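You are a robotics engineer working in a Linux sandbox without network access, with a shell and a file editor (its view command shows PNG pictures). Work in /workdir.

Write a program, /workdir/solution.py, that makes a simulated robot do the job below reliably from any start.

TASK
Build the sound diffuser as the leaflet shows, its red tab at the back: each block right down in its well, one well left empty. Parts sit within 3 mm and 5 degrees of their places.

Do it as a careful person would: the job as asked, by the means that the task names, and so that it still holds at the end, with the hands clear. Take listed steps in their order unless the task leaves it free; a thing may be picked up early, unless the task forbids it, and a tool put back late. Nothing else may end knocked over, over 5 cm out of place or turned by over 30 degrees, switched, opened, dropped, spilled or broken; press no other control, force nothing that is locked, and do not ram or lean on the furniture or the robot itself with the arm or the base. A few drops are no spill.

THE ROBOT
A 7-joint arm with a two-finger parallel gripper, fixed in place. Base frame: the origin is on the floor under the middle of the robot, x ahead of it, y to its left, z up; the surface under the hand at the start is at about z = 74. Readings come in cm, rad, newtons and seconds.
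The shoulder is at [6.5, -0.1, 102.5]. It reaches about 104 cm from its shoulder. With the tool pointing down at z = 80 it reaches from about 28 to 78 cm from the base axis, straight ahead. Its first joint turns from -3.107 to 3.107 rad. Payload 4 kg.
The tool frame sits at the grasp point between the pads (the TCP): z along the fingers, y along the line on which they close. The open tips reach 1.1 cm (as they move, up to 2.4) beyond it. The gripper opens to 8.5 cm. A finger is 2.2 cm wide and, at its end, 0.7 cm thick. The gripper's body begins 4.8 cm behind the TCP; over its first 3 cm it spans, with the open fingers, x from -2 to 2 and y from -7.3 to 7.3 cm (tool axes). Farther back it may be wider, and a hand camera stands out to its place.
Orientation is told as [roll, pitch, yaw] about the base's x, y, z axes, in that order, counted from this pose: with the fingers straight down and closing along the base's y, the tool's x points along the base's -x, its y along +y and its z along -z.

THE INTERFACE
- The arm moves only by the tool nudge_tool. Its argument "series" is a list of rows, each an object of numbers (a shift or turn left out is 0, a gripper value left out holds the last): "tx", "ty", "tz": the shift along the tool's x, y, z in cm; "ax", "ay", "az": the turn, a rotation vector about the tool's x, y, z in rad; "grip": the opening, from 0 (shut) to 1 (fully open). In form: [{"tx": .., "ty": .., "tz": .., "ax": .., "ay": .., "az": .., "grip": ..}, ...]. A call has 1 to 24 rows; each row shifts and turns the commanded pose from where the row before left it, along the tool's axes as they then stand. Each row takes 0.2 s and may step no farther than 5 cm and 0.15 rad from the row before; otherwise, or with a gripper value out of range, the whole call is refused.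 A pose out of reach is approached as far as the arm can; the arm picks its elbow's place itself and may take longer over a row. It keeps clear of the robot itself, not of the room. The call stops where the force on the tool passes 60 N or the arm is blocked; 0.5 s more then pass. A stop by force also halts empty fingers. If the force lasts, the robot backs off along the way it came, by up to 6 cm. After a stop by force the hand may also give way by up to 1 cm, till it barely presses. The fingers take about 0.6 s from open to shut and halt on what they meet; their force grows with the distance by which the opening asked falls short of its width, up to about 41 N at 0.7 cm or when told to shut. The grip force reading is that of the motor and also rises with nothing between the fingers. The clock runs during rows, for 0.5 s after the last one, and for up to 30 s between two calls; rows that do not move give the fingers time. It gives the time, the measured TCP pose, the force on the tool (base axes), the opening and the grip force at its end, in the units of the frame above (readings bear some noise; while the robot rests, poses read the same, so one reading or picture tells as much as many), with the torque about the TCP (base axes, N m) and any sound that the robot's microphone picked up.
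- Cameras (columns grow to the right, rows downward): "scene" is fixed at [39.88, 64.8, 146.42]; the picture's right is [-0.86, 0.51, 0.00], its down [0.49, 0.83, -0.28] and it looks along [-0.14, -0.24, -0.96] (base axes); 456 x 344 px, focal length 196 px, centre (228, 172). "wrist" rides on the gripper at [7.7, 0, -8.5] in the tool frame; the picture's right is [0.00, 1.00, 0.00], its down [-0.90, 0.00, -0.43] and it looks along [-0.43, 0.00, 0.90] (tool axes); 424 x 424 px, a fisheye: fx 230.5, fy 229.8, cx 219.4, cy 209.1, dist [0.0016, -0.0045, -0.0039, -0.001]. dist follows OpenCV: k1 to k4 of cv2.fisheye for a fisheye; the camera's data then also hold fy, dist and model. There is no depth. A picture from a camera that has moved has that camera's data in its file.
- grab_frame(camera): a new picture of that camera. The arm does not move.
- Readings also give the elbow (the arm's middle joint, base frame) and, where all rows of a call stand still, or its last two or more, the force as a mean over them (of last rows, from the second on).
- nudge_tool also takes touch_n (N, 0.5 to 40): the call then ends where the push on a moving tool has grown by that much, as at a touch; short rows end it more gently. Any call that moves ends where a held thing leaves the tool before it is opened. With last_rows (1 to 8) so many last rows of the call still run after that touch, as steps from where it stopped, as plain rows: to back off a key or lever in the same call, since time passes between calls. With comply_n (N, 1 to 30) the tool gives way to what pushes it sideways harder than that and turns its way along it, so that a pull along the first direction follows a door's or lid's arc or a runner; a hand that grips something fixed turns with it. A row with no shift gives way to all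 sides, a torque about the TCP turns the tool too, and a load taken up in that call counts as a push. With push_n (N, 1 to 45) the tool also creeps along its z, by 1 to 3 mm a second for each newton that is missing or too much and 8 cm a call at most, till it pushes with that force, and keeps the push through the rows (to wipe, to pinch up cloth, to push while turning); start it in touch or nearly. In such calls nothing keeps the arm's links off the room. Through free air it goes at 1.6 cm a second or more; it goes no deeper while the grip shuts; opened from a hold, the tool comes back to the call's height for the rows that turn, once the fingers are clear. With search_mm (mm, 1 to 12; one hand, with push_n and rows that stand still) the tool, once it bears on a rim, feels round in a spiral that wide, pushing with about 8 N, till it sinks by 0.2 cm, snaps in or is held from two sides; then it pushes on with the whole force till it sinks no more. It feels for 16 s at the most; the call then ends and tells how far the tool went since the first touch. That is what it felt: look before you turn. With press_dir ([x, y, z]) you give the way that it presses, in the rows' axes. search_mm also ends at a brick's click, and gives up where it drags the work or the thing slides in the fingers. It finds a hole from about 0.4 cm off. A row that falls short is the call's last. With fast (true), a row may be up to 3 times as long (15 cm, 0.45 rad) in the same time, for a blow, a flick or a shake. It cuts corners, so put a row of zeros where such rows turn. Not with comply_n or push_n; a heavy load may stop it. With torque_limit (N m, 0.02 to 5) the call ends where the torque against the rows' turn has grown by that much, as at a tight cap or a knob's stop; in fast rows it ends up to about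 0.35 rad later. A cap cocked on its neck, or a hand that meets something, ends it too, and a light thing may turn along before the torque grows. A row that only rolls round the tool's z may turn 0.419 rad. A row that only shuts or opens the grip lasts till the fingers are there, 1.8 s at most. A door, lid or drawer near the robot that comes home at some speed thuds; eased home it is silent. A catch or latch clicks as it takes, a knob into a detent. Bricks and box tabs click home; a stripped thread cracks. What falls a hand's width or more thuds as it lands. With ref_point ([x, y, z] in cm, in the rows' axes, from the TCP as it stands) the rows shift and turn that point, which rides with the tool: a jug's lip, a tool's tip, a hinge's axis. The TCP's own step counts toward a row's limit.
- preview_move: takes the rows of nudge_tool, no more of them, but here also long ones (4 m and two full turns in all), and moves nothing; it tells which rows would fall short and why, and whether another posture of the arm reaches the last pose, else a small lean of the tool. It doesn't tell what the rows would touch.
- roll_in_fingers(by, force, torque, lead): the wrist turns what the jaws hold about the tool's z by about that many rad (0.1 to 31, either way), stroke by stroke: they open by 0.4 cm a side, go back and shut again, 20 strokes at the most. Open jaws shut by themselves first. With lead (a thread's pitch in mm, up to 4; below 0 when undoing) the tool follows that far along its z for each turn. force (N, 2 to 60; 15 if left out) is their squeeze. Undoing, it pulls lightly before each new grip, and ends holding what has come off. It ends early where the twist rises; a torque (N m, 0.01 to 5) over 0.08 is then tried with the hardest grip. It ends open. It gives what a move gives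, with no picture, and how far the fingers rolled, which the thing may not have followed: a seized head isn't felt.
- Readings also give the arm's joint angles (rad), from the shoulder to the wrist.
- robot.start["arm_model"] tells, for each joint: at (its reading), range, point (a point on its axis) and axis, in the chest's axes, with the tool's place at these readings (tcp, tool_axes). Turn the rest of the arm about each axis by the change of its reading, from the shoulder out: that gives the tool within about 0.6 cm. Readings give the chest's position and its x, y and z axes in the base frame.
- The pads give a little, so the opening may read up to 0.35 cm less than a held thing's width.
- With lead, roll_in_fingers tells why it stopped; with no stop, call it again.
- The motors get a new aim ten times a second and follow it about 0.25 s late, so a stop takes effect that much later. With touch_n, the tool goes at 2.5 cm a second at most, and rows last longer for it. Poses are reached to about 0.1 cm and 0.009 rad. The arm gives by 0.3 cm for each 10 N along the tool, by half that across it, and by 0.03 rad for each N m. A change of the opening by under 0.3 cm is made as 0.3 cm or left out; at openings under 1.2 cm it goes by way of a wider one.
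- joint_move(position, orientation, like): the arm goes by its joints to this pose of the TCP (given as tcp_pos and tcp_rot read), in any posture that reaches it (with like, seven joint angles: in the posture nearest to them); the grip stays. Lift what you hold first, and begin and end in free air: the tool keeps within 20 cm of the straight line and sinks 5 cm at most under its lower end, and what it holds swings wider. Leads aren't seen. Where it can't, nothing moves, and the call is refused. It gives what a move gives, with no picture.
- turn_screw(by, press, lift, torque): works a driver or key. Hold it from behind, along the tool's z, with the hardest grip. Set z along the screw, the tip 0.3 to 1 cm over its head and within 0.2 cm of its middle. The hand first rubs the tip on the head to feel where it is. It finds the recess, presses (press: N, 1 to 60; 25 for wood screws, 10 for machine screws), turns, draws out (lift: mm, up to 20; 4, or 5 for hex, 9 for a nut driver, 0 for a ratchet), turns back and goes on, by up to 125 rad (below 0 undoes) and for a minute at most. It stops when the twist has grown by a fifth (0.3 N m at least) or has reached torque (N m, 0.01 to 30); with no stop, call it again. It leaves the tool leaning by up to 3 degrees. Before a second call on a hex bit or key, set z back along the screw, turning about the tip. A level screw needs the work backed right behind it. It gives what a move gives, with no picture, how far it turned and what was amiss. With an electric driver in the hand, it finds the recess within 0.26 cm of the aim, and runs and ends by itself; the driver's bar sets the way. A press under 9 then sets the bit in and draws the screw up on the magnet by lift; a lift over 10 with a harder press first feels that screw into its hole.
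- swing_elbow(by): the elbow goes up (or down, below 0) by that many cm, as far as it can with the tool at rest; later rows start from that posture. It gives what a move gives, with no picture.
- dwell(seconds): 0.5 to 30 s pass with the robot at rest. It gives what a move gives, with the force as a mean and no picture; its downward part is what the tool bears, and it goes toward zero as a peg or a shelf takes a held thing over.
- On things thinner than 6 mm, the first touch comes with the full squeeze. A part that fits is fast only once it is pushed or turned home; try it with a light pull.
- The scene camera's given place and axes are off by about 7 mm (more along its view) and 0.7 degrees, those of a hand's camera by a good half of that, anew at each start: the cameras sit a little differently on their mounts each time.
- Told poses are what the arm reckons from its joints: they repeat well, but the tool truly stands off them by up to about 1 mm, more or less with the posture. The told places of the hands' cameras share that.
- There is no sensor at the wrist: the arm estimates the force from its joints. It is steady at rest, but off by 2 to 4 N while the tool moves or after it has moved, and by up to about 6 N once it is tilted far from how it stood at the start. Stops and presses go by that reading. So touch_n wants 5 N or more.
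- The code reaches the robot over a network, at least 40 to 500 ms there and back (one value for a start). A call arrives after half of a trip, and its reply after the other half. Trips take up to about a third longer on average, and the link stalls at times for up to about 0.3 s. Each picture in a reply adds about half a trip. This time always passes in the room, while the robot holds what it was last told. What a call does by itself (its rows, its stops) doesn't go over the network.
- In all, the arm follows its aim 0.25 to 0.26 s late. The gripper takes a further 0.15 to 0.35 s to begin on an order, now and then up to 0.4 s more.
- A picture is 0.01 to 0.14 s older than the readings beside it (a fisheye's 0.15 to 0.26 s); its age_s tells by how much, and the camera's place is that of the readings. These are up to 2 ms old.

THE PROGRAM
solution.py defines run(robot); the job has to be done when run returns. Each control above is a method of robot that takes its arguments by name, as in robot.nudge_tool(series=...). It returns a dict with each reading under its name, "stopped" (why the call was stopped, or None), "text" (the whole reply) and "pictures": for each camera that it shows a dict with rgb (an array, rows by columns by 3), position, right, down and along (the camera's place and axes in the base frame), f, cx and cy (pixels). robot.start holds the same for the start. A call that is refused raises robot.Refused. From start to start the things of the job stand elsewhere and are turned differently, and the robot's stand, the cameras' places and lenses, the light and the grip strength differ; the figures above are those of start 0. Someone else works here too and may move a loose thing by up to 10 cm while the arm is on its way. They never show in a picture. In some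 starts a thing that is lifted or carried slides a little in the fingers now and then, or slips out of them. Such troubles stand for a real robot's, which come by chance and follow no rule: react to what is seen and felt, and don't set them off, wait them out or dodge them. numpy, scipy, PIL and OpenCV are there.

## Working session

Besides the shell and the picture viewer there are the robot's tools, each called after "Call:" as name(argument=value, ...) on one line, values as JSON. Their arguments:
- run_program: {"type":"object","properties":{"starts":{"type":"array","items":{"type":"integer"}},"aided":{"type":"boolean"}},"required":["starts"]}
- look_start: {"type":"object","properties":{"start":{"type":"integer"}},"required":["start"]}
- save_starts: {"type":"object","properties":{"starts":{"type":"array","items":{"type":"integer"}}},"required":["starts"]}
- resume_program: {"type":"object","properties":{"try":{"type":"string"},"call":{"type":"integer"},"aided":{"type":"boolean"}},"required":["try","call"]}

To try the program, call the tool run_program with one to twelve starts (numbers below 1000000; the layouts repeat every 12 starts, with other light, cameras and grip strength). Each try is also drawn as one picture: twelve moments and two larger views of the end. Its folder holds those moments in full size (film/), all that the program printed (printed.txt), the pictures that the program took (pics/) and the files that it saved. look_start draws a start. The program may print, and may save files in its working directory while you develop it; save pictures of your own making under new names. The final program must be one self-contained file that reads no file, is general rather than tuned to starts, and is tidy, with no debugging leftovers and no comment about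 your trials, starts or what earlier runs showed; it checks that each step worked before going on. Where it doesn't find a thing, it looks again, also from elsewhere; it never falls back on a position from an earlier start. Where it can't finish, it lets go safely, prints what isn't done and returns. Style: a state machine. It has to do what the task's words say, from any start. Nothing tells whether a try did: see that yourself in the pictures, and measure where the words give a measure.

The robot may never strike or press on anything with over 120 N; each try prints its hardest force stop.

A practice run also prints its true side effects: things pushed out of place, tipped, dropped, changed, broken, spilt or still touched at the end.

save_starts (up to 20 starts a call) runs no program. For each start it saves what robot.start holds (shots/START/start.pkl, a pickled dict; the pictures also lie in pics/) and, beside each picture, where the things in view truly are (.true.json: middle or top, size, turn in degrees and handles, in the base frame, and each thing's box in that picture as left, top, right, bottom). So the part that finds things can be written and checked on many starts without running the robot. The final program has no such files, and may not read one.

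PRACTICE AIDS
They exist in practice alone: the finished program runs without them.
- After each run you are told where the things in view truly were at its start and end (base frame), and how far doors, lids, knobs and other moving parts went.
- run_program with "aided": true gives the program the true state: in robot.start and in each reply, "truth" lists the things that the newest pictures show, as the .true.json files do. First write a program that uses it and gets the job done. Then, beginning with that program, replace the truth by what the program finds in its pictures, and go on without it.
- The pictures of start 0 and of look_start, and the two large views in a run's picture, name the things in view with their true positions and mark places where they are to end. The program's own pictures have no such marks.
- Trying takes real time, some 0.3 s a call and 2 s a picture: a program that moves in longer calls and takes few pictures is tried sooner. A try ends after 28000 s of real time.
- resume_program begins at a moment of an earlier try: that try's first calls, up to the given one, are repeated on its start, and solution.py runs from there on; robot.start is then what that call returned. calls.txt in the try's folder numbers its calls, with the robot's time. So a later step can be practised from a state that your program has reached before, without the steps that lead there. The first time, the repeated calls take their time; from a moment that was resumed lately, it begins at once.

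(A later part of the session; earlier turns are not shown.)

```bash
cd /workdir; ls; ls runs/007_start2 | head; wc -l src/*.py
```

```text
__pycache__
build.sh
calib.pkl
dev.py
mont.py
pics
runs
shots
solution.py
src
start0
t1.py
t2.py
t3.py
t4.py
t5.py
t6.py
t7.py
t8.py
t9.py
t_frame.py
v
calls.txt
dbg.txt
film
film.png
log.pkl
pics
printed.txt
solution.py
  163 src/a_base.py
   93 src/b_arm.py
   75 src/c_hand.py
   96 src/d_fit.py
  211 src/e_blocks.py
   81 src/f_depth.py
  124 src/g_plan.py
  206 src/h_job.py
   58 src/x_debug.py
   26 src/x_survey.py
 1133 total
```

```bash
cd /workdir; cat src/a_base.py src/b_arm.py src/h_job.py
```

```text
from functools import lru_cache

import cv2
import numpy as np
from scipy import ndimage, optimize
from scipy.spatial.transform import Rotation

# ---------------------------------------------------------------- the parts (cm)
TABLE = 74.0
SIDE = 3.8                                  # a block's square section
HEIGHTS = {"cream": 3.4, "orange": 5.8, "teal": 8.2, "brown": 10.6}   # in the leaflet's order
PITCH, WALL, RIM, FLOOR = 4.34, 0.3, 2.25, 0.4                        # the frame
HALF = 2 * PITCH + WALL / 2
TAB = (2.4, 3.2)                            # the red tab: half its width, its length
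GAMMA = 2.2
UP = np.array([0.0, 0.0, 1.0])


# ---------------------------------------------------------------- geometry
def unit(angle):
    return np.array([np.cos(angle), np.sin(angle), 0.0])


def turn(vector):
    return Rotation.from_rotvec(vector).as_matrix()


def turn_between(a, b):
    """The rotation vector, in a's axes, that takes the axes a to the axes b."""
    return Rotation.from_matrix(a.T @ b).as_rotvec()


def wrap(angle, period=2 * np.pi):
    return (angle + period / 2) % period - period / 2


def tool_axes(heading, lean=0.0):
    """Tool axes with the camera's side toward heading and the fingers leaning toward it."""
    x = unit(heading) * np.cos(lean) + UP * np.sin(lean)
    z = unit(heading) * np.sin(lean) - UP * np.cos(lean)
    return np.column_stack([x, np.cross(z, x), z])


class Pose:
    """A place and three axes (columns)."""

    def __init__(self, p, R):
        self.p, self.R = np.array(p, float), np.array(R, float)

    def __matmul__(self, other):
        return Pose(self.p + self.R @ other.p, self.R @ other.R)

    def inverse(self):
        return Pose(-self.R.T @ self.p, self.R.T)

    def out(self, points):
        return np.asarray(points) @ self.R.T + self.p

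    def into(self, points):
        return (np.asarray(points) - self.p) @ self.R

    def shifted(self, shift):
        return Pose(self.p + shift, self.R)

    def nudged(self, six):
        """Shifted and turned along its own axes."""
        return self @ Pose(six[:3], turn(six[3:]))

    @property
    def heading(self):
        return np.arctan2(self.R[1, 0], self.R[0, 0])


def flat_pose(x, y, z, yaw):
    return Pose([x, y, z], turn(UP * yaw))


# ---------------------------------------------------------------- pictures
class View:
    """A picture with its camera; colours are kept as logarithms, so that light and cast only add."""

    def __init__(self, picture):
        self.rgb = np.asarray(picture["rgb"])[..., :3]
        self.light = (self.rgb.astype(np.float32) / 255) ** GAMMA     # edges are placed truly in linear light
        self.log = np.log(self.rgb.astype(np.float32) + 8)
        axes = np.column_stack([picture[k] for k in ("right", "down", "along")])
        self.told = Pose(picture["position"], Rotation.from_matrix(axes).as_matrix())
        self.pose = self.told
        self.f = np.array([picture["f"], picture.get("fy", picture["f"])])
        self.centre = np.array([picture["cx"], picture["cy"]])
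        self.dist = np.asarray(picture["dist"]) if picture.get("model") == "fisheye" else None
        self.open = np.ones(self.rgb.shape[:2], np.float32)     # 1 where the room is seen

    def pixels(self, local):
        """Where points given in the camera's axes fall in the picture."""
        if self.dist is None:
            scale = 1 / np.maximum(local[..., 2], 1e-3)
        else:
            r = np.hypot(local[..., 0], local[..., 1]) + 1e-9
            t = np.minimum(np.arctan2(r, local[..., 2]), 1.4)
            k, s = self.dist, t * t
            scale = t * (1 + s * (k[0] + s * (k[1] + s * (k[2] + s * k[3])))) / r
        return local[..., :2] * scale[..., None] * self.f + self.centre

    def project(self, points):
        return self.pixels(self.pose.into(points))

    def sample(self, image, pixels):
        """The image's values at these pixels, 0 outside it."""
        flat = np.asarray(pixels, np.float32).reshape(-1, 2)
        count = len(flat)
        flat = np.vstack([flat, np.zeros((-count % 512 if count else 512, 2), np.float32)])
        values = cv2.remap(image, flat.reshape(-1, 512, 2), None, cv2.INTER_LINEAR)
        return values.reshape(-1, *image.shape[2:])[:count].reshape(pixels.shape[:-1] + image.shape[2:])

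    def unwarp(self, points):
        """The colours at a grid of points, and which of them are in view."""
        pixels = self.project(points)
        return self.sample(self.log, pixels), self.sample(self.open, pixels) > 0.99


def level_grid(low, high, step, z):
    """Points on a level plane; rows go along y, columns along x."""
    x, y = np.meshgrid(np.arange(low[0], high[0], step), np.arange(low[1], high[1], step))
    return np.dstack([x, y, np.full_like(x, z)])


def chroma(log):
    """Red over green and green over blue."""
    return np.stack([log[..., 0] - log[..., 1], log[..., 1] - log[..., 2]], -1)


# ---------------------------------------------------------------- the frame
# Its pose: the middle of the grid on the table, x toward the red tab.
def frame_template(yaw, step):
    reach = np.arange(-13, 13.01, step / 3)
    x, y = np.meshgrid(reach, reach)
    u, v = x * np.cos(yaw) + y * np.sin(yaw), y * np.cos(yaw) - x * np.sin(yaw)
    image = np.zeros(x.shape + (2,), np.float32)
    wells = (np.maximum(abs(u), abs(v)) < HALF) & (np.minimum(abs(wrap(u, PITCH)), abs(wrap(v, PITCH))) > WALL)
    image[wells] = -0.17, -0.35
    image[(u > HALF) & (u < HALF + TAB[1]) & (abs(v) < TAB[0])] = 0.8, -0.3
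    size = int(26 / step) | 1
    return cv2.resize(image, (size, size), interpolation=cv2.INTER_AREA)


def spot_frame(view, step=0.4):
    """The frame's rough pose in one picture and how well it matches (0 to 1)."""
    grid = level_grid((-40, -110), (110, 110), step, TABLE + RIM - 0.8)
    colours, seen = view.unwarp(grid)
    if seen.sum() < 100:
        return None, 0.0
    image = chroma(colours)
    image[~seen] = np.median(image[seen], 0)
    image += np.random.default_rng(0).normal(0, 0.02, image.shape).astype(np.float32)
    best = (0.0, None)
    for yaw in np.radians(np.arange(0, 360, 6)):
        template = frame_template(yaw, step)
        _, score, _, (col, row) = cv2.minMaxLoc(cv2.matchTemplate(image, template, cv2.TM_CCOEFF_NORMED))
        if score > best[0]:
            x, y, _ = grid[row + len(template) // 2, col + len(template) // 2]
            best = score, flat_pose(x, y, TABLE, yaw)
    return best[1], best[0]


# ---------------------------------------------------------------- the arm
FULL_OPEN = 8.5


def heading_and_lean(R):
    heading = np.arctan2(R[0, 1], -R[1, 1])
    return heading, np.arctan2(R[:, 2] @ unit(heading), -R[2, 2])


class Arm:
    """Moves the tool by poses and keeps the newest readings."""

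    def __init__(self, robot):
        self.robot = robot
        self.take(robot.start)
        model = robot.start["arm_model"]
        joints = np.array(model["point"]) + robot.start["chest position"]
        self.shoulder = np.array([*joints[0, :2], joints[1, 2]])
        self.upper, self.fore = np.linalg.norm(joints[3] - joints[1]), np.linalg.norm(joints[5] - joints[3])
        self.hand_length = np.linalg.norm(joints[5] - self.pose.p)
        exact = Pose(self.pose.p, Rotation.from_matrix(np.array(model["tool_axes"]).T).as_matrix())
        self.mount = exact.inverse() @ View(robot.start["pictures"]["wrist"]).told

    def take(self, reply):
        self.reply = reply
        self.pose = Pose(reply["tcp_pos"], Rotation.from_euler("xyz", reply["tcp_rot"]).as_matrix() * [-1, 1, -1])
        self.width = reply["gripper_width"]

    def bearing(self, point):
        return np.arctan2(point[1] - self.shoulder[1], point[0] - self.shoulder[0])

    def swivel(self, pose):
        """How far the camera's side is turned from pointing away from the shoulder."""
        return wrap(heading_and_lean(pose.R)[0] - self.bearing(pose.p))

    def slack(self, pose):
        """How much farther the arm could stretch at this pose."""
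        return self.upper + self.fore - np.linalg.norm(pose.p - self.hand_length * pose.R[:, 2] - self.shoulder)

    def wrist_bend(self, pose):
        """The angle between the forearm and the fingers at this pose, with the elbow up."""
        wrist = pose.p - self.hand_length * pose.R[:, 2] - self.shoulder
        far = np.linalg.norm(wrist)
        corner = np.arccos(np.clip((far ** 2 + self.fore ** 2 - self.upper ** 2) / (2 * far * self.fore), -1, 1))
        slope = np.arcsin(wrist[2] / far) - corner
        forearm = unit(np.arctan2(wrist[1], wrist[0])) * np.cos(slope) + UP * np.sin(slope)
        return np.arccos(np.clip(forearm @ pose.R[:, 2], -1, 1))

    def within_reach(self, pose, slack=1.5):
        """The pose, drawn level toward the shoulder as far as the reach asks."""
        for _ in range(60):
            if self.slack(pose) >= slack:
                break
            pose = pose.shifted(-0.5 * unit(self.bearing(pose.p)))
        return pose

    def path(self, start, goal, step=4.0):
        """Poses along a straight line, eased at both ends; the wrist turns the way that its joint allows."""
        ends = []
        for pose in (start, goal):
            heading, lean = heading_and_lean(pose.R)
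            rest = turn_between(tool_axes(heading, lean), pose.R)
            ends.append(np.r_[pose.p, self.bearing(pose.p) + self.swivel(pose), lean, rest])
        change = ends[1] - ends[0]
        size = max(np.linalg.norm(change[:3]) / step, (np.hypot(*change[3:5]) + np.linalg.norm(change[5:])) / 0.13)
        count = int(np.ceil(size + 1.0))
        weights = np.minimum(1.0, 0.5 * np.minimum(np.arange(count), np.arange(count)[::-1]) + 0.5)
        states = ends[0] + np.outer(np.cumsum(weights) / weights.sum(), change)
        return [Pose(s[:3], tool_axes(s[3], s[4]) @ turn(s[5:])) for s in states]

    def follow(self, poses, width=None, **options):
        """Runs through the poses; False if the robot stopped on the way."""
        rows, before = [], self.pose
        for pose in poses:
            numbers = np.r_[before.into(pose.p), turn_between(before.R, pose.R)]
            rows.append(dict(zip(("tx", "ty", "tz", "ax", "ay", "az"), map(float, numbers))))
            before = pose
        if width is not None:
            rows[0]["grip"] = float(min(1.0, width / FULL_OPEN))
        for first in range(0, len(rows), 24):
            self.take(self.robot.nudge_tool(series=rows[first:first + 24], **options))
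            if self.reply["stopped"]:
                return False
        return True

    def go(self, goal, step=4.0, **options):
        return self.follow(self.path(self.pose, goal, step) + [goal], **options)

    def grip(self, width):
        self.follow([self.pose] * 3, width=width)
        return self.width


# ---------------------------------------------------------------- the job
class Stuck(Exception):
    """The job can't go on; the text says why."""


def in_hand(tool):
    """How a held block may sit otherwise than thought: along the pads, turned between them, and a little else."""
    def move(pose, n):
        hold = tool.inverse() @ pose
        return tool @ Pose(hold.p + [n[0], n[3], n[1]], turn([n[4], n[2], n[5]]) @ hold.R)
    return move


def like(pose, goal):
    """The goal pose of an upright block, turned by quarter turns and end over end to be nearest this pose."""
    flip = turn([0 if pose.R[2, 2] > 0 else np.pi, 0, 0])
    turns = [turn(UP * k * np.pi / 2) @ goal.R @ flip for k in range(4)]
    return Pose(goal.p, max(turns, key=lambda R: np.trace(R.T @ pose.R)))


class Job:
    """The state machine: each state is a method that returns the next one."""

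    def __init__(self, robot):
        self.robot, self.arm = robot, Arm(robot)
        self.error = np.zeros(6)            # the wrist camera's error on its mount
        self.frame = self.room = self.planner = None
        self.loose, self.seated = [], {}
        self.design = None
        self.block = self.held = self.well = None

    # ---- looking
    def look(self):
        view = View(self.robot.grab_frame(camera="wrist")["pictures"]["wrist"])
        self.arm.pose = view.told @ self.arm.mount.inverse()
        view.pose = view.told.nudged(self.error)
        mask_hand(view, self.arm.mount.nudged(self.error), self.arm.width)
        view.table = table_colour(view, self.frame)
        return view

    def look_from(self, pose):
        self.arm.go(self.arm.within_reach(pose))
        return self.look()

    def camera_over(self, x, y, z, lean=0.38):
        axes = tool_axes(self.frame.heading, lean)
        return Pose(self.frame.out([x, y, z]) - axes @ self.arm.mount.p, axes)

    def rise(self, height):
        pose = self.arm.pose
        if pose.p[2] < height:
            self.arm.go(self.arm.within_reach(Pose([*pose.p[:2], height], pose.R), 0.4))

    def blocks(self, but=None):
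        return [block for block in [*self.loose, *self.seated.values()] if block is not but]

    def goal(self, well):
        kind = self.design[well]
        return Block(kind, self.frame @ flat_pose((1.5 - well[0]) * PITCH, (1.5 - well[1]) * PITCH,
                                                  FLOOR + HEIGHTS[kind] / 2, 0))

    def travel(self, goal, width, step=4.0):
        up, across, goal = self.planner.route(goal, width, self.blocks(), self.held)
        poses = self.arm.path(self.arm.pose, up, step) + across + self.arm.path(across[-1], goal, step) + [goal]
        return self.arm.follow(poses, width=None if self.held else width)

    # ---- states
    def find_frame(self):
        self.frame, match = spot_frame(View(self.robot.start["pictures"]["scene"]))
        self.rise(TABLE + 33)
        self.arm.take(self.robot.swing_elbow(by=15))
        return self.survey

    def survey(self):
        self.rise(TABLE + 33)
        side = np.sign(self.frame.into(self.arm.pose.p)[1]) or 1
        views = [self.look_from(self.camera_over(x, side * way * y, 44))
                 for x, way in ((-10, 1), (1, -1)) for y in (22, 11, 0, -11, -22)]
        if self.room is None:
            self.frame, match = spot_frame(views[7])
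            self.frame, error, _ = fit_mount(views[7:8], self.frame, self.error, (6, 3))
            self.frame, error, _ = fit_mount(views, self.frame, error, (5, 3))
            self.arm.go(self.arm.within_reach(Pose(self.frame.out([-4, 0, 30]), tool_axes(self.frame.heading, 0.25))))
            close = [self.look_from(Pose(self.frame.out([x, 0, z]), tool_axes(self.frame.heading + swivel, lean)))
                     for swivel, lean, x, z in ((0, 0.6, -1, 16), (0, 0.0, -1, 16), (1.4, 0.1, -2, 17), (0, 0.3, -1, 13),
                                                (-1.4, 0.1, -2, 17))]
            self.frame, self.error, count = fit_mount(views + close, self.frame, error, (8, 3, 2), stretch=0.01)
        self.loose = spot_blocks(views, self.frame, (-34, -48), (24, 48), list(self.seated.values()))
        self.room = Room(self.frame, relief(views, self.frame, self.blocks()))
        self.planner = Planner(self.arm, self.room)
        rows = ("teal cream brown orange", "orange brown - teal", "brown cream teal cream", "cream teal orange brown")
        self.design = {(r, c): kind for r, row in enumerate(rows) for c, kind in enumerate(row.split()) if kind != "-"}
        return self.choose

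    def choose(self):
        for kind in HEIGHTS:
            wells = [well for well, wanted in self.design.items() if wanted == kind and well not in self.seated]
            if wells:
                break
        else:
            return self.finish
        goals = [self.goal(well) for well in wells]
        plans = [(self.planner.transfer(block, goals, self.blocks(block)), block)
                 for block in self.loose if block.kind == kind and block.upright]
        if not plans:
            raise Stuck(f"no standing {kind} block")
        plan, self.block = min(plans, key=lambda plan: plan[0][0])
        _, self.grip, self.opening, goal, self.there = plan
        self.well = wells[goals.index(goal)]
        return self.approach

    def approach(self):
        self.travel(self.grip.shifted(UP * 5), self.opening)
        view = self.look()
        found = fit_block([view], self.block, self.blocks(self.block), (6, 3, 2))
        if found.score < 0.5:
            return self.survey
        self.grip = found.pose @ self.block.pose.inverse() @ self.grip
        self.block.pose = found.pose
        return self.grasp

    def grasp(self):
        if not self.arm.go(self.grip, 1.0, touch_n=10):
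            return self.survey
        if abs(self.arm.grip(0.0) - SIDE) > 0.45:
            self.arm.grip(self.opening)
            return self.survey
        self.loose.remove(self.block)
        self.held = self.block.at(self.arm.pose.inverse() @ self.block.pose)
        self.held.pose.p[1] = 0.0
        return self.carry

    def carry(self):
        goal = self.goal(self.well)
        near = [b.top for b in self.blocks() if b.distance(goal.pose.p) < 6]
        lift = max(near + [TABLE + RIM]) + 1.5 - (self.frame.p[2] + FLOOR)
        self.travel(self.there.shifted(UP * lift), SIDE, 3.0)
        return self.align

    def holding(self):
        return abs(self.arm.width - SIDE) < 0.45

    def aim(self):
        """Measures the held block and the frame in one picture; gives the tool's pose that seats the block."""
        view = self.look()
        tool = self.arm.pose
        found = fit_block([view], self.held.at(tool @ self.held.pose), self.blocks(), (8, 4, 2), in_hand(tool),
                          (0.5, 0.5, 0.05, 0.1, 0.01, 0.02))
        self.held = found.at(tool.inverse() @ found.pose)
        goal = self.goal(self.well).pose
        frame, count = fit_frame(view, self.frame, [found, *self.blocks()], goal.p)
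        return like(found.pose, frame @ self.frame.inverse() @ goal) @ self.held.pose.inverse()

    def align(self):
        if not self.holding():
            return self.lost
        seat = self.aim()
        self.arm.go(Pose([*seat.p[:2], self.arm.pose.p[2]], seat.R))
        self.arm.go(seat.shifted(UP * (RIM - FLOOR + 0.6)), 2.0)
        foot = self.held.pose.out([0, 0, -self.held.half[2]])
        for _ in range(4):
            if not self.holding():
                return self.lost
            seat = self.aim()
            self.miss = self.arm.pose.out(foot) - seat.out(foot)
            if np.linalg.norm(self.miss[:2]) < 0.04:
                break
            self.arm.go(seat.shifted(UP * (RIM - FLOOR + 0.6)))
        self.seat = seat
        return self.insert

    def insert(self):
        pose = self.arm.pose
        depth = pose.p[2] - self.seat.p[2] + 0.3
        self.arm.follow([pose.shifted(-UP * d) for d in np.arange(0.15, depth, 0.15)], touch_n=8)
        return self.release

    def release(self):
        self.arm.grip(RELEASE)
        self.held = None
        self.seated[self.well] = self.goal(self.well)
        self.arm.go(self.arm.pose.shifted(UP * 5))
        self.look()
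        return self.choose

    def lost(self):
        self.held = None
        self.arm.grip(FULL_OPEN)
        return self.survey

    def finish(self):
        self.rise(TABLE + 25)
        self.look_from(self.camera_over(0, 0, 40))
        return None


def run(robot):
    job = Job(robot)
    state = job.find_frame
    try:
        while state:
            state = state()
    except Stuck as trouble:
        print("Not done:", trouble)
```

```bash
cd /workdir; cat src/c_hand.py src/d_fit.py src/e_blocks.py
```

```text
# ---------------------------------------------------------------- the hand's shape (tool axes)
def tip_reach(width):
    """How far the fingertips reach beyond the TCP at this opening."""
    return np.sqrt(5.75 ** 2 - (width / 2 - 0.57) ** 2) - 3.3


def slab(half_x, outline):
    """The corners of a (y, z) outline drawn out along x."""
    return np.array([(x, y, z) for x in (-half_x, half_x) for y, z in outline])


def drum(radius, z0, z1):
    return np.array([radius * unit(a) + UP * z for z in (z0, z1) for a in np.arange(12) * np.pi / 6])


def finger_parts(width):
    """Convex pieces of both fingers, each as its corners."""
    y, z = width / 2, tip_reach(width)
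    parts = [slab(1.1, [(y, z), (y + 0.7, z), (y + 0.8, z - 3.75), (y, z - 3.75)]),
             slab(0.8, [(y + 0.7, z - 1.8), (y + 1.3, z - 2.0), (y + 3.1, z - 4.9), (y + 2.6, z - 5.7), (y + 0.3, z - 4.0)]),
             slab(1.95, [(y + 0.4, z - 4.0), (y + 1.2, z - 4.0), (y + 1.2, z - 4.9), (1.9, -8.2), (0.8, -7.4)]),
             slab(1.2, [(y + 2.0, z - 4.9), (y + 3.1, z - 4.9), (6.9, -8.2 + (8.5 - width) * 0.3), (3.0, -9.0), (3.0, -7.7)])]
    return parts + [part * [1, -1, 1] for part in parts]


PALM = [slab(3.0, [(-3.0, -5.9), (3.0, -5.9), (4.2, -9.0), (-4.2, -9.0)]), drum(3.9, -7.5, -14.3)]
WRIST = [drum(4.8, -14.3, -24.0),
         slab(2.0, [(-2.2, -7.5), (2.2, -7.5), (2.2, -14.0), (-2.2, -14.0)]) + [8.0, 0, 0],
         slab(1.5, [(-2.4, -9.0), (2.4, -9.0), (2.4, -14.0), (-2.4, -14.0)]) + [-5.0, 0, 0],
         slab(3.0, [(-4.8, -14.0), (4.8, -14.0), (4.8, -20.0), (-4.8, -20.0)]) + [6.0, 0, 0]]


def skin(corners, spacing):
    """Points all over the surface of a piece whose corners are two like rings."""
    rings, points = corners.reshape(2, -1, 3), []
    count = lambda a, b: int(np.linalg.norm(a - b) / spacing) + 2
    for k in range(rings.shape[1]):
        a, b = rings[:, k - 1], rings[:, k]
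        rims = np.linspace(a, b, count(a[0], b[0]), axis=1)
        points.append(np.linspace(*rims, count(*a)).reshape(-1, 3))
        points += [np.linspace(rim, rim * 0 + ring.mean(0), count(rim[0], ring.mean(0))).reshape(-1, 3)
                   for rim, ring in zip(rims, rings)]
    points = np.vstack(points)
    return np.vstack([corners, points[np.unique(np.round(points / spacing * 1.5), axis=0, return_index=True)[1]]])


@lru_cache(None)
def hand_points(width):
    """Points on the hand, and for each the extra room that its less well known shape asks for."""
    groups = [(skin(part, 0.6 if k % 4 < 2 else 1.0), 0.0 if k % 4 == 0 else 0.15)
              for k, part in enumerate(finger_parts(width))]
    groups += [(skin(part, 1.6), 0.6) for part in PALM + WRIST]
    return np.vstack([p for p, _ in groups]), np.concatenate([np.full(len(p), extra) for p, extra in groups])


def paint(mask, view, pose, corners):
    """Fills in where a convex piece shows, given its corners in the axes that the camera has this pose in."""
    share = np.linspace(0, 1, 5)[:, None, None, None]
    points = (corners[:, None] * share + corners[None] * (1 - share)).reshape(-1, 3)
    cv2.fillConvexPoly(mask, cv2.convexHull(view.pixels(pose.into(points)).round().astype(np.int32)), 1)


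def grown(mask, margin):
    return cv2.dilate(mask, np.ones((2 * margin + 1,) * 2, np.uint8)).astype(np.float32)


def mask_hand(view, mount, width, margin=3):
    """Marks the hand and the dark corners of a wrist picture as not open."""
    rows, cols = np.indices(view.open.shape)
    hidden = (np.hypot(cols - view.centre[0], rows - view.centre[1]) > 1.05 * view.f[0]).astype(np.uint8)
    for corners in finger_parts(width) + PALM[:1]:
        paint(hidden, view, mount, corners)
    view.open = 1.0 - grown(hidden, margin)


# ---------------------------------------------------------------- fitting edges in pictures
def profiles(view, points, directions, offsets):
    """Colours across lines through the points: pixels, normals, profiles and which are in view."""
    pixels = view.project(points)
    along = view.project(points + 0.05 * directions) - pixels
    along /= np.linalg.norm(along, axis=1, keepdims=True) + 1e-9
    normals = along[:, ::-1] * [1, -1]
    spots = (pixels[:, None, None] + offsets[:, None, None] * normals[:, None, None]
             + np.arange(-1.5, 2)[:, None] * along[:, None, None])
    seen = view.sample(view.open, spots).min((1, 2)) > 0.99
    return pixels, normals, view.sample(view.light, spots).mean(2), seen


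def peaks(scores, offsets):
    """The place and the height of each row's highest inner peak."""
    inner = (scores[:, 1:-1] >= scores[:, :-2]) & (scores[:, 1:-1] > scores[:, 2:])
    best = np.argmax(np.where(inner, scores[:, 1:-1], -np.inf), 1) + 1
    rows = np.arange(len(scores))
    a, b, c = (scores[rows, best + k] for k in (-1, 0, 1))
    place = offsets[best] + (offsets[1] - offsets[0]) * np.clip(0.5 * (a - c) / np.minimum(a - 2 * b + c, -1e-9), -1, 1)
    return place, np.where(inner.any(1), b, 0.0)


def wall_samples():
    """Points along the top of the frame's inner walls, and the walls' directions, in its own axes."""
    run = ((np.arange(4) - 1.5)[:, None] * PITCH + [-1.1, 0.0, 1.1]).ravel()
    points = np.array([(a, b, RIM) for a in run for b in (-PITCH, 0.0, PITCH)])
    directions = np.tile([1.0, 0.0, 0.0], (len(points), 1))
    return np.vstack([points, points[:, [1, 0, 2]]]), np.vstack([directions, directions[:, [1, 0, 2]]])


WALL_POINTS, WALL_DIRECTIONS = wall_samples()


def find_walls(view, frame, reach, blocks=()):
    """Where the walls' bright tops show: their points (frame's axes), pixels and normals."""
    points, directions = frame.out(WALL_POINTS), WALL_DIRECTIONS @ frame.R.T
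    offsets = np.arange(-reach - 5, reach + 5.01, 0.25)
    pixels, normals, colours, seen = profiles(view, points, directions, offsets)
    half = abs(((view.project(points + np.cross(directions, UP) * WALL / 2) - pixels) * normals).sum(1))
    wood = colours @ [1.0, 0.0, -0.5]
    slope = np.gradient(ndimage.gaussian_filter1d(wood, 1.5, axis=1), 0.25, axis=1)
    steps = np.clip(np.round(np.maximum(half, 1.0) / 0.25).astype(int), 1, 20)[:, None]
    inner = np.arange(20, len(offsets) - 20)
    rise, fall = np.take_along_axis(slope, inner - steps, 1), -np.take_along_axis(slope, inner + steps, 1)
    middle, strength = peaks(rise + fall, offsets[inner])
    sides = []
    for sign in (1, -1):
        near = abs(offsets - (middle - sign * steps[:, 0] * 0.25)[:, None]) < 1.3
        sides.append(peaks(np.where(near, sign * slope, -1e3), offsets))
    good = seen & (np.minimum(sides[0][1], sides[1][1]) > 0.05 * wood.max(1))
    good &= ~hidden_by(blocks, view.pose.p, points, 0.3)
    middle = (sides[0][0] + sides[1][0]) / 2
    return WALL_POINTS[good], (pixels + middle[:, None] * normals)[good], normals[good]


def solve(residuals, start, scale=0.4):
    return optimize.least_squares(residuals, start, loss="cauchy", f_scale=scale, max_nfev=30).x


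def fit_mount(views, frame, error, reaches, blocks=(), stretch=0.0):
    """The frame's pose and the wrist camera's error on its mount that suit all the pictures."""
    sure = np.r_[[0.5] * 3, [0.01] * 3, 50, 50, 0.3, 5, max(stretch, 1e-6)]
    usual = np.r_[np.zeros(6), frame.p[:2], TABLE, frame.heading, 0.0]
    numbers, count = np.r_[error, frame.p, frame.heading, 0.0], 0
    for reach in reaches:
        for view in views:
            view.pose = view.told.nudged(numbers[:6])
        found = [find_walls(view, flat_pose(*numbers[6:10]), reach, blocks) for view in views]

        def residuals(n):
            pose, scale = flat_pose(*n[6:10]), [1 + n[10], 1 + n[10], 1]
            return np.concatenate([((view.pixels(view.told.nudged(n[:6]).into(pose.out(local * scale))) - pixels)
                                    * normals).sum(1) for view, (local, pixels, normals) in zip(views, found)]
                                  + [0.3 * (n - usual) / sure])

        numbers = solve(residuals, numbers, 0.2 * reach)
        count = np.sum(abs(residuals(numbers)[:-11]) < 0.6) / len(views)
    for view in views:
        view.pose = view.told.nudged(numbers[:6])
    return flat_pose(*numbers[6:10]), numbers[:6], count


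def fit_frame(view, frame, blocks, near, sure=0.08):
    """The frame's pose as this one picture shows it, going most by the walls near a point; and how many matched."""
    local, pixels, normals = find_walls(view, frame, 3, blocks)
    weights = 1 / (1 + (np.linalg.norm(frame.out(local) - near, axis=1) / 7) ** 2)

    def residuals(n):
        misses = ((view.project(on_level(frame, n).out(local)) - pixels) * normals).sum(1)
        return np.r_[misses * weights, 0.5 * n / [sure, sure, sure / 25]]

    numbers = solve(residuals, np.zeros(3))
    return on_level(frame, numbers), np.sum(abs(residuals(numbers)[:-3] / weights) < 1.0)


# ---------------------------------------------------------------- the blocks
# A top face against the table: brightness, red over green, green over blue (logarithms).
LOOKS = {"cream": (0.33, 0.01, 0.12), "orange": (0.07, 0.17, 0.60),
         "teal": (0.01, -0.56, -0.15), "brown": (-0.58, 0.15, -0.02)}
BEVEL = 0.04                                # edges show this much inside the block's measures


class Block:
    """A block: its pose is its middle, with z along its length."""

    def __init__(self, kind, pose):
        self.kind, self.pose = kind, pose
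        self.half = np.array([SIDE, SIDE, HEIGHTS[kind]]) / 2
        self.score, self.shown = 0.0, 0     # how well its edges matched, and how many points of them were in view

    def at(self, pose):
        return Block(self.kind, pose)

    @property
    def upright(self):
        return abs(self.pose.R[2, 2]) > 0.99

    @property
    def top(self):
        return self.pose.p[2] + abs(self.pose.R[2]) @ self.half

    @property
    def corners(self):
        return self.pose.out(slab(1, [(1, 1), (1, -1), (-1, -1), (-1, 1)]) * self.half)

    def distance(self, points):
        """From the points to the block's surface, below zero inside it."""
        beyond = abs(self.pose.into(points)) - self.half
        return np.linalg.norm(np.maximum(beyond, 0), axis=-1) + np.minimum(beyond.max(-1), 0)

    def overlaps(self, other, depth=0.4):
        inner = np.array(np.meshgrid(*[np.linspace(-h, h, 5) for h in self.half])).reshape(3, -1).T
        return other.distance(self.pose.out(inner)).min() < -depth

    def hides(self, eye, points, margin=0.15):
        """Whether the block is in the line of sight to each point."""
        start = self.pose.into(eye)
        rays = self.pose.into(points) - start
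        rays[abs(rays) < 1e-9] = 1e-9
        a, b = (-self.half - margin - start) / rays, (self.half + margin - start) / rays
        enter, leave = np.minimum(a, b).max(-1), np.maximum(a, b).min(-1)
        return (enter < leave) & (enter < 1) & (leave > 0)

    def edges(self, eye, spacing=0.7):
        """Points (own axes) on the edges that face the eye, their directions, and which edge each is on."""
        local = self.pose.into(eye)
        facing = lambda axis, sign: (sign * local[axis] - self.half[axis]) / np.linalg.norm(local)
        points, directions, names = [], [], []
        for axis in range(3):
            i, j = (axis + 1) % 3, (axis + 2) % 3
            run = np.linspace(-1, 1, int(2 * self.half[axis] / spacing)) * (self.half[axis] - 0.5)
            for si, sj in ((1, 1), (1, -1), (-1, 1), (-1, -1)):
                if max(facing(i, si), facing(j, sj)) > 0.12:
                    line = np.zeros((len(run), 3))
                    line[:, axis], line[:, i], line[:, j] = run, si * (self.half[i] - BEVEL), sj * (self.half[j] - BEVEL)
                    points.append(line)
                    directions.append(np.tile(np.eye(3)[axis], (len(run), 1)))
                    names.append(np.full(len(run), 4 * axis + 2 * (si > 0) + (sj > 0)))
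        return np.vstack(points), np.vstack(directions), np.concatenate(names)

    def top_face(self):
        """A few points on the face that looks up."""
        axis = np.argmax(abs(self.pose.R[2]))
        spots = np.array([(a, b, np.sign(self.pose.R[2, axis])) for a in (-0.6, 0, 0.6) for b in (-0.6, 0, 0.6)])
        return self.pose.out(np.roll(spots, axis + 1, 1) * self.half)


def hidden_by(blocks, eye, points, margin=0.15):
    hidden = np.zeros(len(points), bool)
    for block in blocks:
        hidden |= block.hides(eye, points, margin)
    return hidden


def find_edges(view, block, reach, others=(), above=-np.inf):
    """Where the block's edges show: points (own axes), pixels, normals, and the misses of all that should."""
    local, directions, _ = block.edges(view.pose.p)
    points = block.pose.out(local)
    offsets = np.arange(-reach - 1.5, reach + 1.51, 0.5)
    pixels, normals, colours, seen = profiles(view, points, directions @ block.pose.R.T, offsets)
    seen &= ~hidden_by(others, view.pose.p, points) & (points[:, 2] > above)
    shown = 255 * colours ** (1 / GAMMA)
    offsets = offsets[1:-1]
    change, contrast = (np.linalg.norm(c[:, 2:] - c[:, :-2], axis=2) for c in (colours, shown))
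    rough, strength = peaks(contrast * np.exp(-0.5 * (offsets / reach) ** 2), offsets)
    shift, _ = peaks(np.where(abs(offsets - rough[:, None]) < 1.6, change, 0.0), offsets)
    found = seen & (strength > 2.5 + 0.03 * shown.mean((1, 2))) & (abs(shift - rough) < 1.0)
    misses = np.where(found, abs(shift), np.inf)[seen]
    return local[found], (pixels + shift[:, None] * normals)[found], normals[found], misses


def on_level(pose, numbers):
    """The pose shifted along the table and turned about the vertical."""
    return Pose(pose.p + [numbers[0], numbers[1], 0.0], turn(UP * numbers[2]) @ pose.R)


def fit_block(views, block, others=(), reaches=(3, 2), move=on_level, freedom=(1.0, 1.0, 0.3), above=-np.inf):
    """The block where its edges match the pictures best; its score is the share of them that do."""
    for reach in reaches:
        found = [find_edges(view, block, reach, others, above)[:3] for view in views]

        def residuals(numbers):
            pose = move(block.pose, numbers)
            return np.concatenate([((view.project(pose.out(local)) - pixels) * normals).sum(1)
                                   for view, (local, pixels, normals) in zip(views, found)]
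                                  + [0.3 * numbers / freedom])

        block = block.at(move(block.pose, solve(residuals, np.zeros(len(freedom)), 0.25 * reach)))
    return scored(views, block, others, above)


def scored(views, block, others=(), above=-np.inf):
    misses = np.concatenate([find_edges(view, block, 2, others, above)[3] for view in views])
    block.shown = len(misses)
    block.score = np.exp(-0.5 * (misses / 0.9) ** 2).sum() / max(len(misses), 15)
    return block


def table_colour(view, frame):
    """The bench's usual colour round the frame in this picture."""
    points = frame.out(level_grid((-26, -26), (13, 26), 0.7, 0.0))
    colours, seen = view.unwarp(points)
    colours = colours[seen & (abs(frame.into(points)[..., :2]).max(-1) > HALF + 2)]
    tint = chroma(colours)
    wood = (tint[:, 0] > 0.03) & (tint[:, 1] > 0.08) & (tint.sum(1) < 0.7) & (colours[:, 1] > np.median(colours[:, 1]) - 0.4)
    return np.median(colours[wood] if wood.sum() > 20 else colours, 0) if len(colours) else np.full(3, 5.0)


def has_colour(views, block, others=()):
    """Whether the block's top face shows its kind's colour nearly all over."""
    points, looks = block.top_face(), []
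    for view in views:
        colours, seen = view.unwarp(points)
        look = np.c_[(colours - view.table)[:, 1], chroma(colours - view.table)]
        look[~seen | hidden_by(others, view.pose.p, points)] = np.nan
        looks.append(look)
    looks = np.array(looks)
    looks = np.nanmedian(looks[:, ~np.isnan(looks[..., 0]).all(0)], 0)
    misses = np.linalg.norm((looks - LOOKS[block.kind]) / [0.45, 0.13, 0.18], axis=1)
    return len(misses) >= 3 and np.mean(misses < 1.3) > 0.75


def edge_field(views, points):
    """The edges' direction (as twice its angle) and certainty on a level grid, averaged over the pictures."""
    total, count = np.zeros(points.shape[:2] + (2,), np.float32), 0.0
    for view in views:
        colours, seen = view.unwarp(points)
        gx, gy = cv2.Sobel(colours, -1, 1, 0, scale=1 / 8), cv2.Sobel(colours, -1, 0, 1, scale=1 / 8)
        xx, yy, xy = (gx * gx).sum(2), (gy * gy).sum(2), (gx * gy).sum(2)
        seen = cv2.erode(seen.astype(np.uint8), None).astype(np.float32)
        total += np.dstack([xx - yy, 2 * xy]) * (seen / (xx + yy + 0.05 ** 2))[..., None]
        count = count + seen
    return total / np.maximum(count, min(2, len(views)))[..., None]


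def rectangles(field, step, length, least=0.25):
    """Likely rectangles, a block wide and this long, in an edge field: (score, column, row, angle)."""
    best, angles = np.zeros(field.shape[:2], np.float32), np.zeros(field.shape[:2], np.float32)
    pad = int((length + SIDE) / 2 / step) + 1
    for angle in np.radians(np.arange(0, 90 if length == SIDE else 180, 6)):
        across = np.pad(field @ np.float32([np.cos(2 * angle), np.sin(2 * angle)]), pad)
        a, b = unit(angle)[:2] / step, unit(angle + np.pi / 2)[:2] / step
        sides = []
        for middle, run, sign in ((a * length, b * SIDE, 1), (-a * length, b * SIDE, 1),
                                  (b * SIDE, a * length, -1), (-b * SIDE, a * length, -1)):
            spots = np.round(middle / 2 + np.outer(np.linspace(-0.38, 0.38, 6), run)).astype(int) + pad
            sides.append(sum(across[r:r + len(best), c:c + best.shape[1]] for c, r in spots) * np.float32(sign / 6))
        score = (np.minimum.reduce(sides) + sum(sides) / 4) / 2
        angles[score > best] = angle
        best = np.maximum(best, score)
    rows, cols = np.nonzero((best > least) & (best == cv2.dilate(best, np.ones((9, 9), np.uint8))))
    return list(zip(best[rows, cols], cols, rows, angles[rows, cols]))


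LYING = turn([0, np.pi / 2, 0])


def spot_blocks(views, frame, low, high, known=(), step=0.2):
    """The blocks that stand or lie on the table between these corners (frame's axes)."""
    guesses = []
    for level in sorted({SIDE, *HEIGHTS.values()}):
        grid = frame.out(level_grid(low, high, step, level))
        field = edge_field(views, grid)
        for kind, height in HEIGHTS.items():
            if level in (height, SIDE):
                axes, length = (np.eye(3), SIDE) if level == height else (LYING, height)
                for score, col, row, angle in rectangles(field, step, length):
                    x, y, z = grid[row, col]
                    block = Block(kind, Pose([x, y, z - level / 2], frame.R @ turn(UP * angle) @ axes))
                    if has_colour(views, block, known):
                        guesses.append((score, block))
    fitted = [fit_block(views, block, known) for _, block in sorted(guesses, key=lambda g: -g[0])[:60]]
    return best_apart(views, fitted, known)


def best_apart(views, guesses, known):
    """The well matching guesses that take no other's room, the best first."""
    blocks = []
    for guess in sorted(guesses, key=lambda b: -b.score):
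        others = [*known, *blocks]
        if guess.score > 0.45 and not any(guess.overlaps(other) for other in others):
            if scored(views, guess, others).score > 0.62:
                blocks.append(guess)
    return blocks
```

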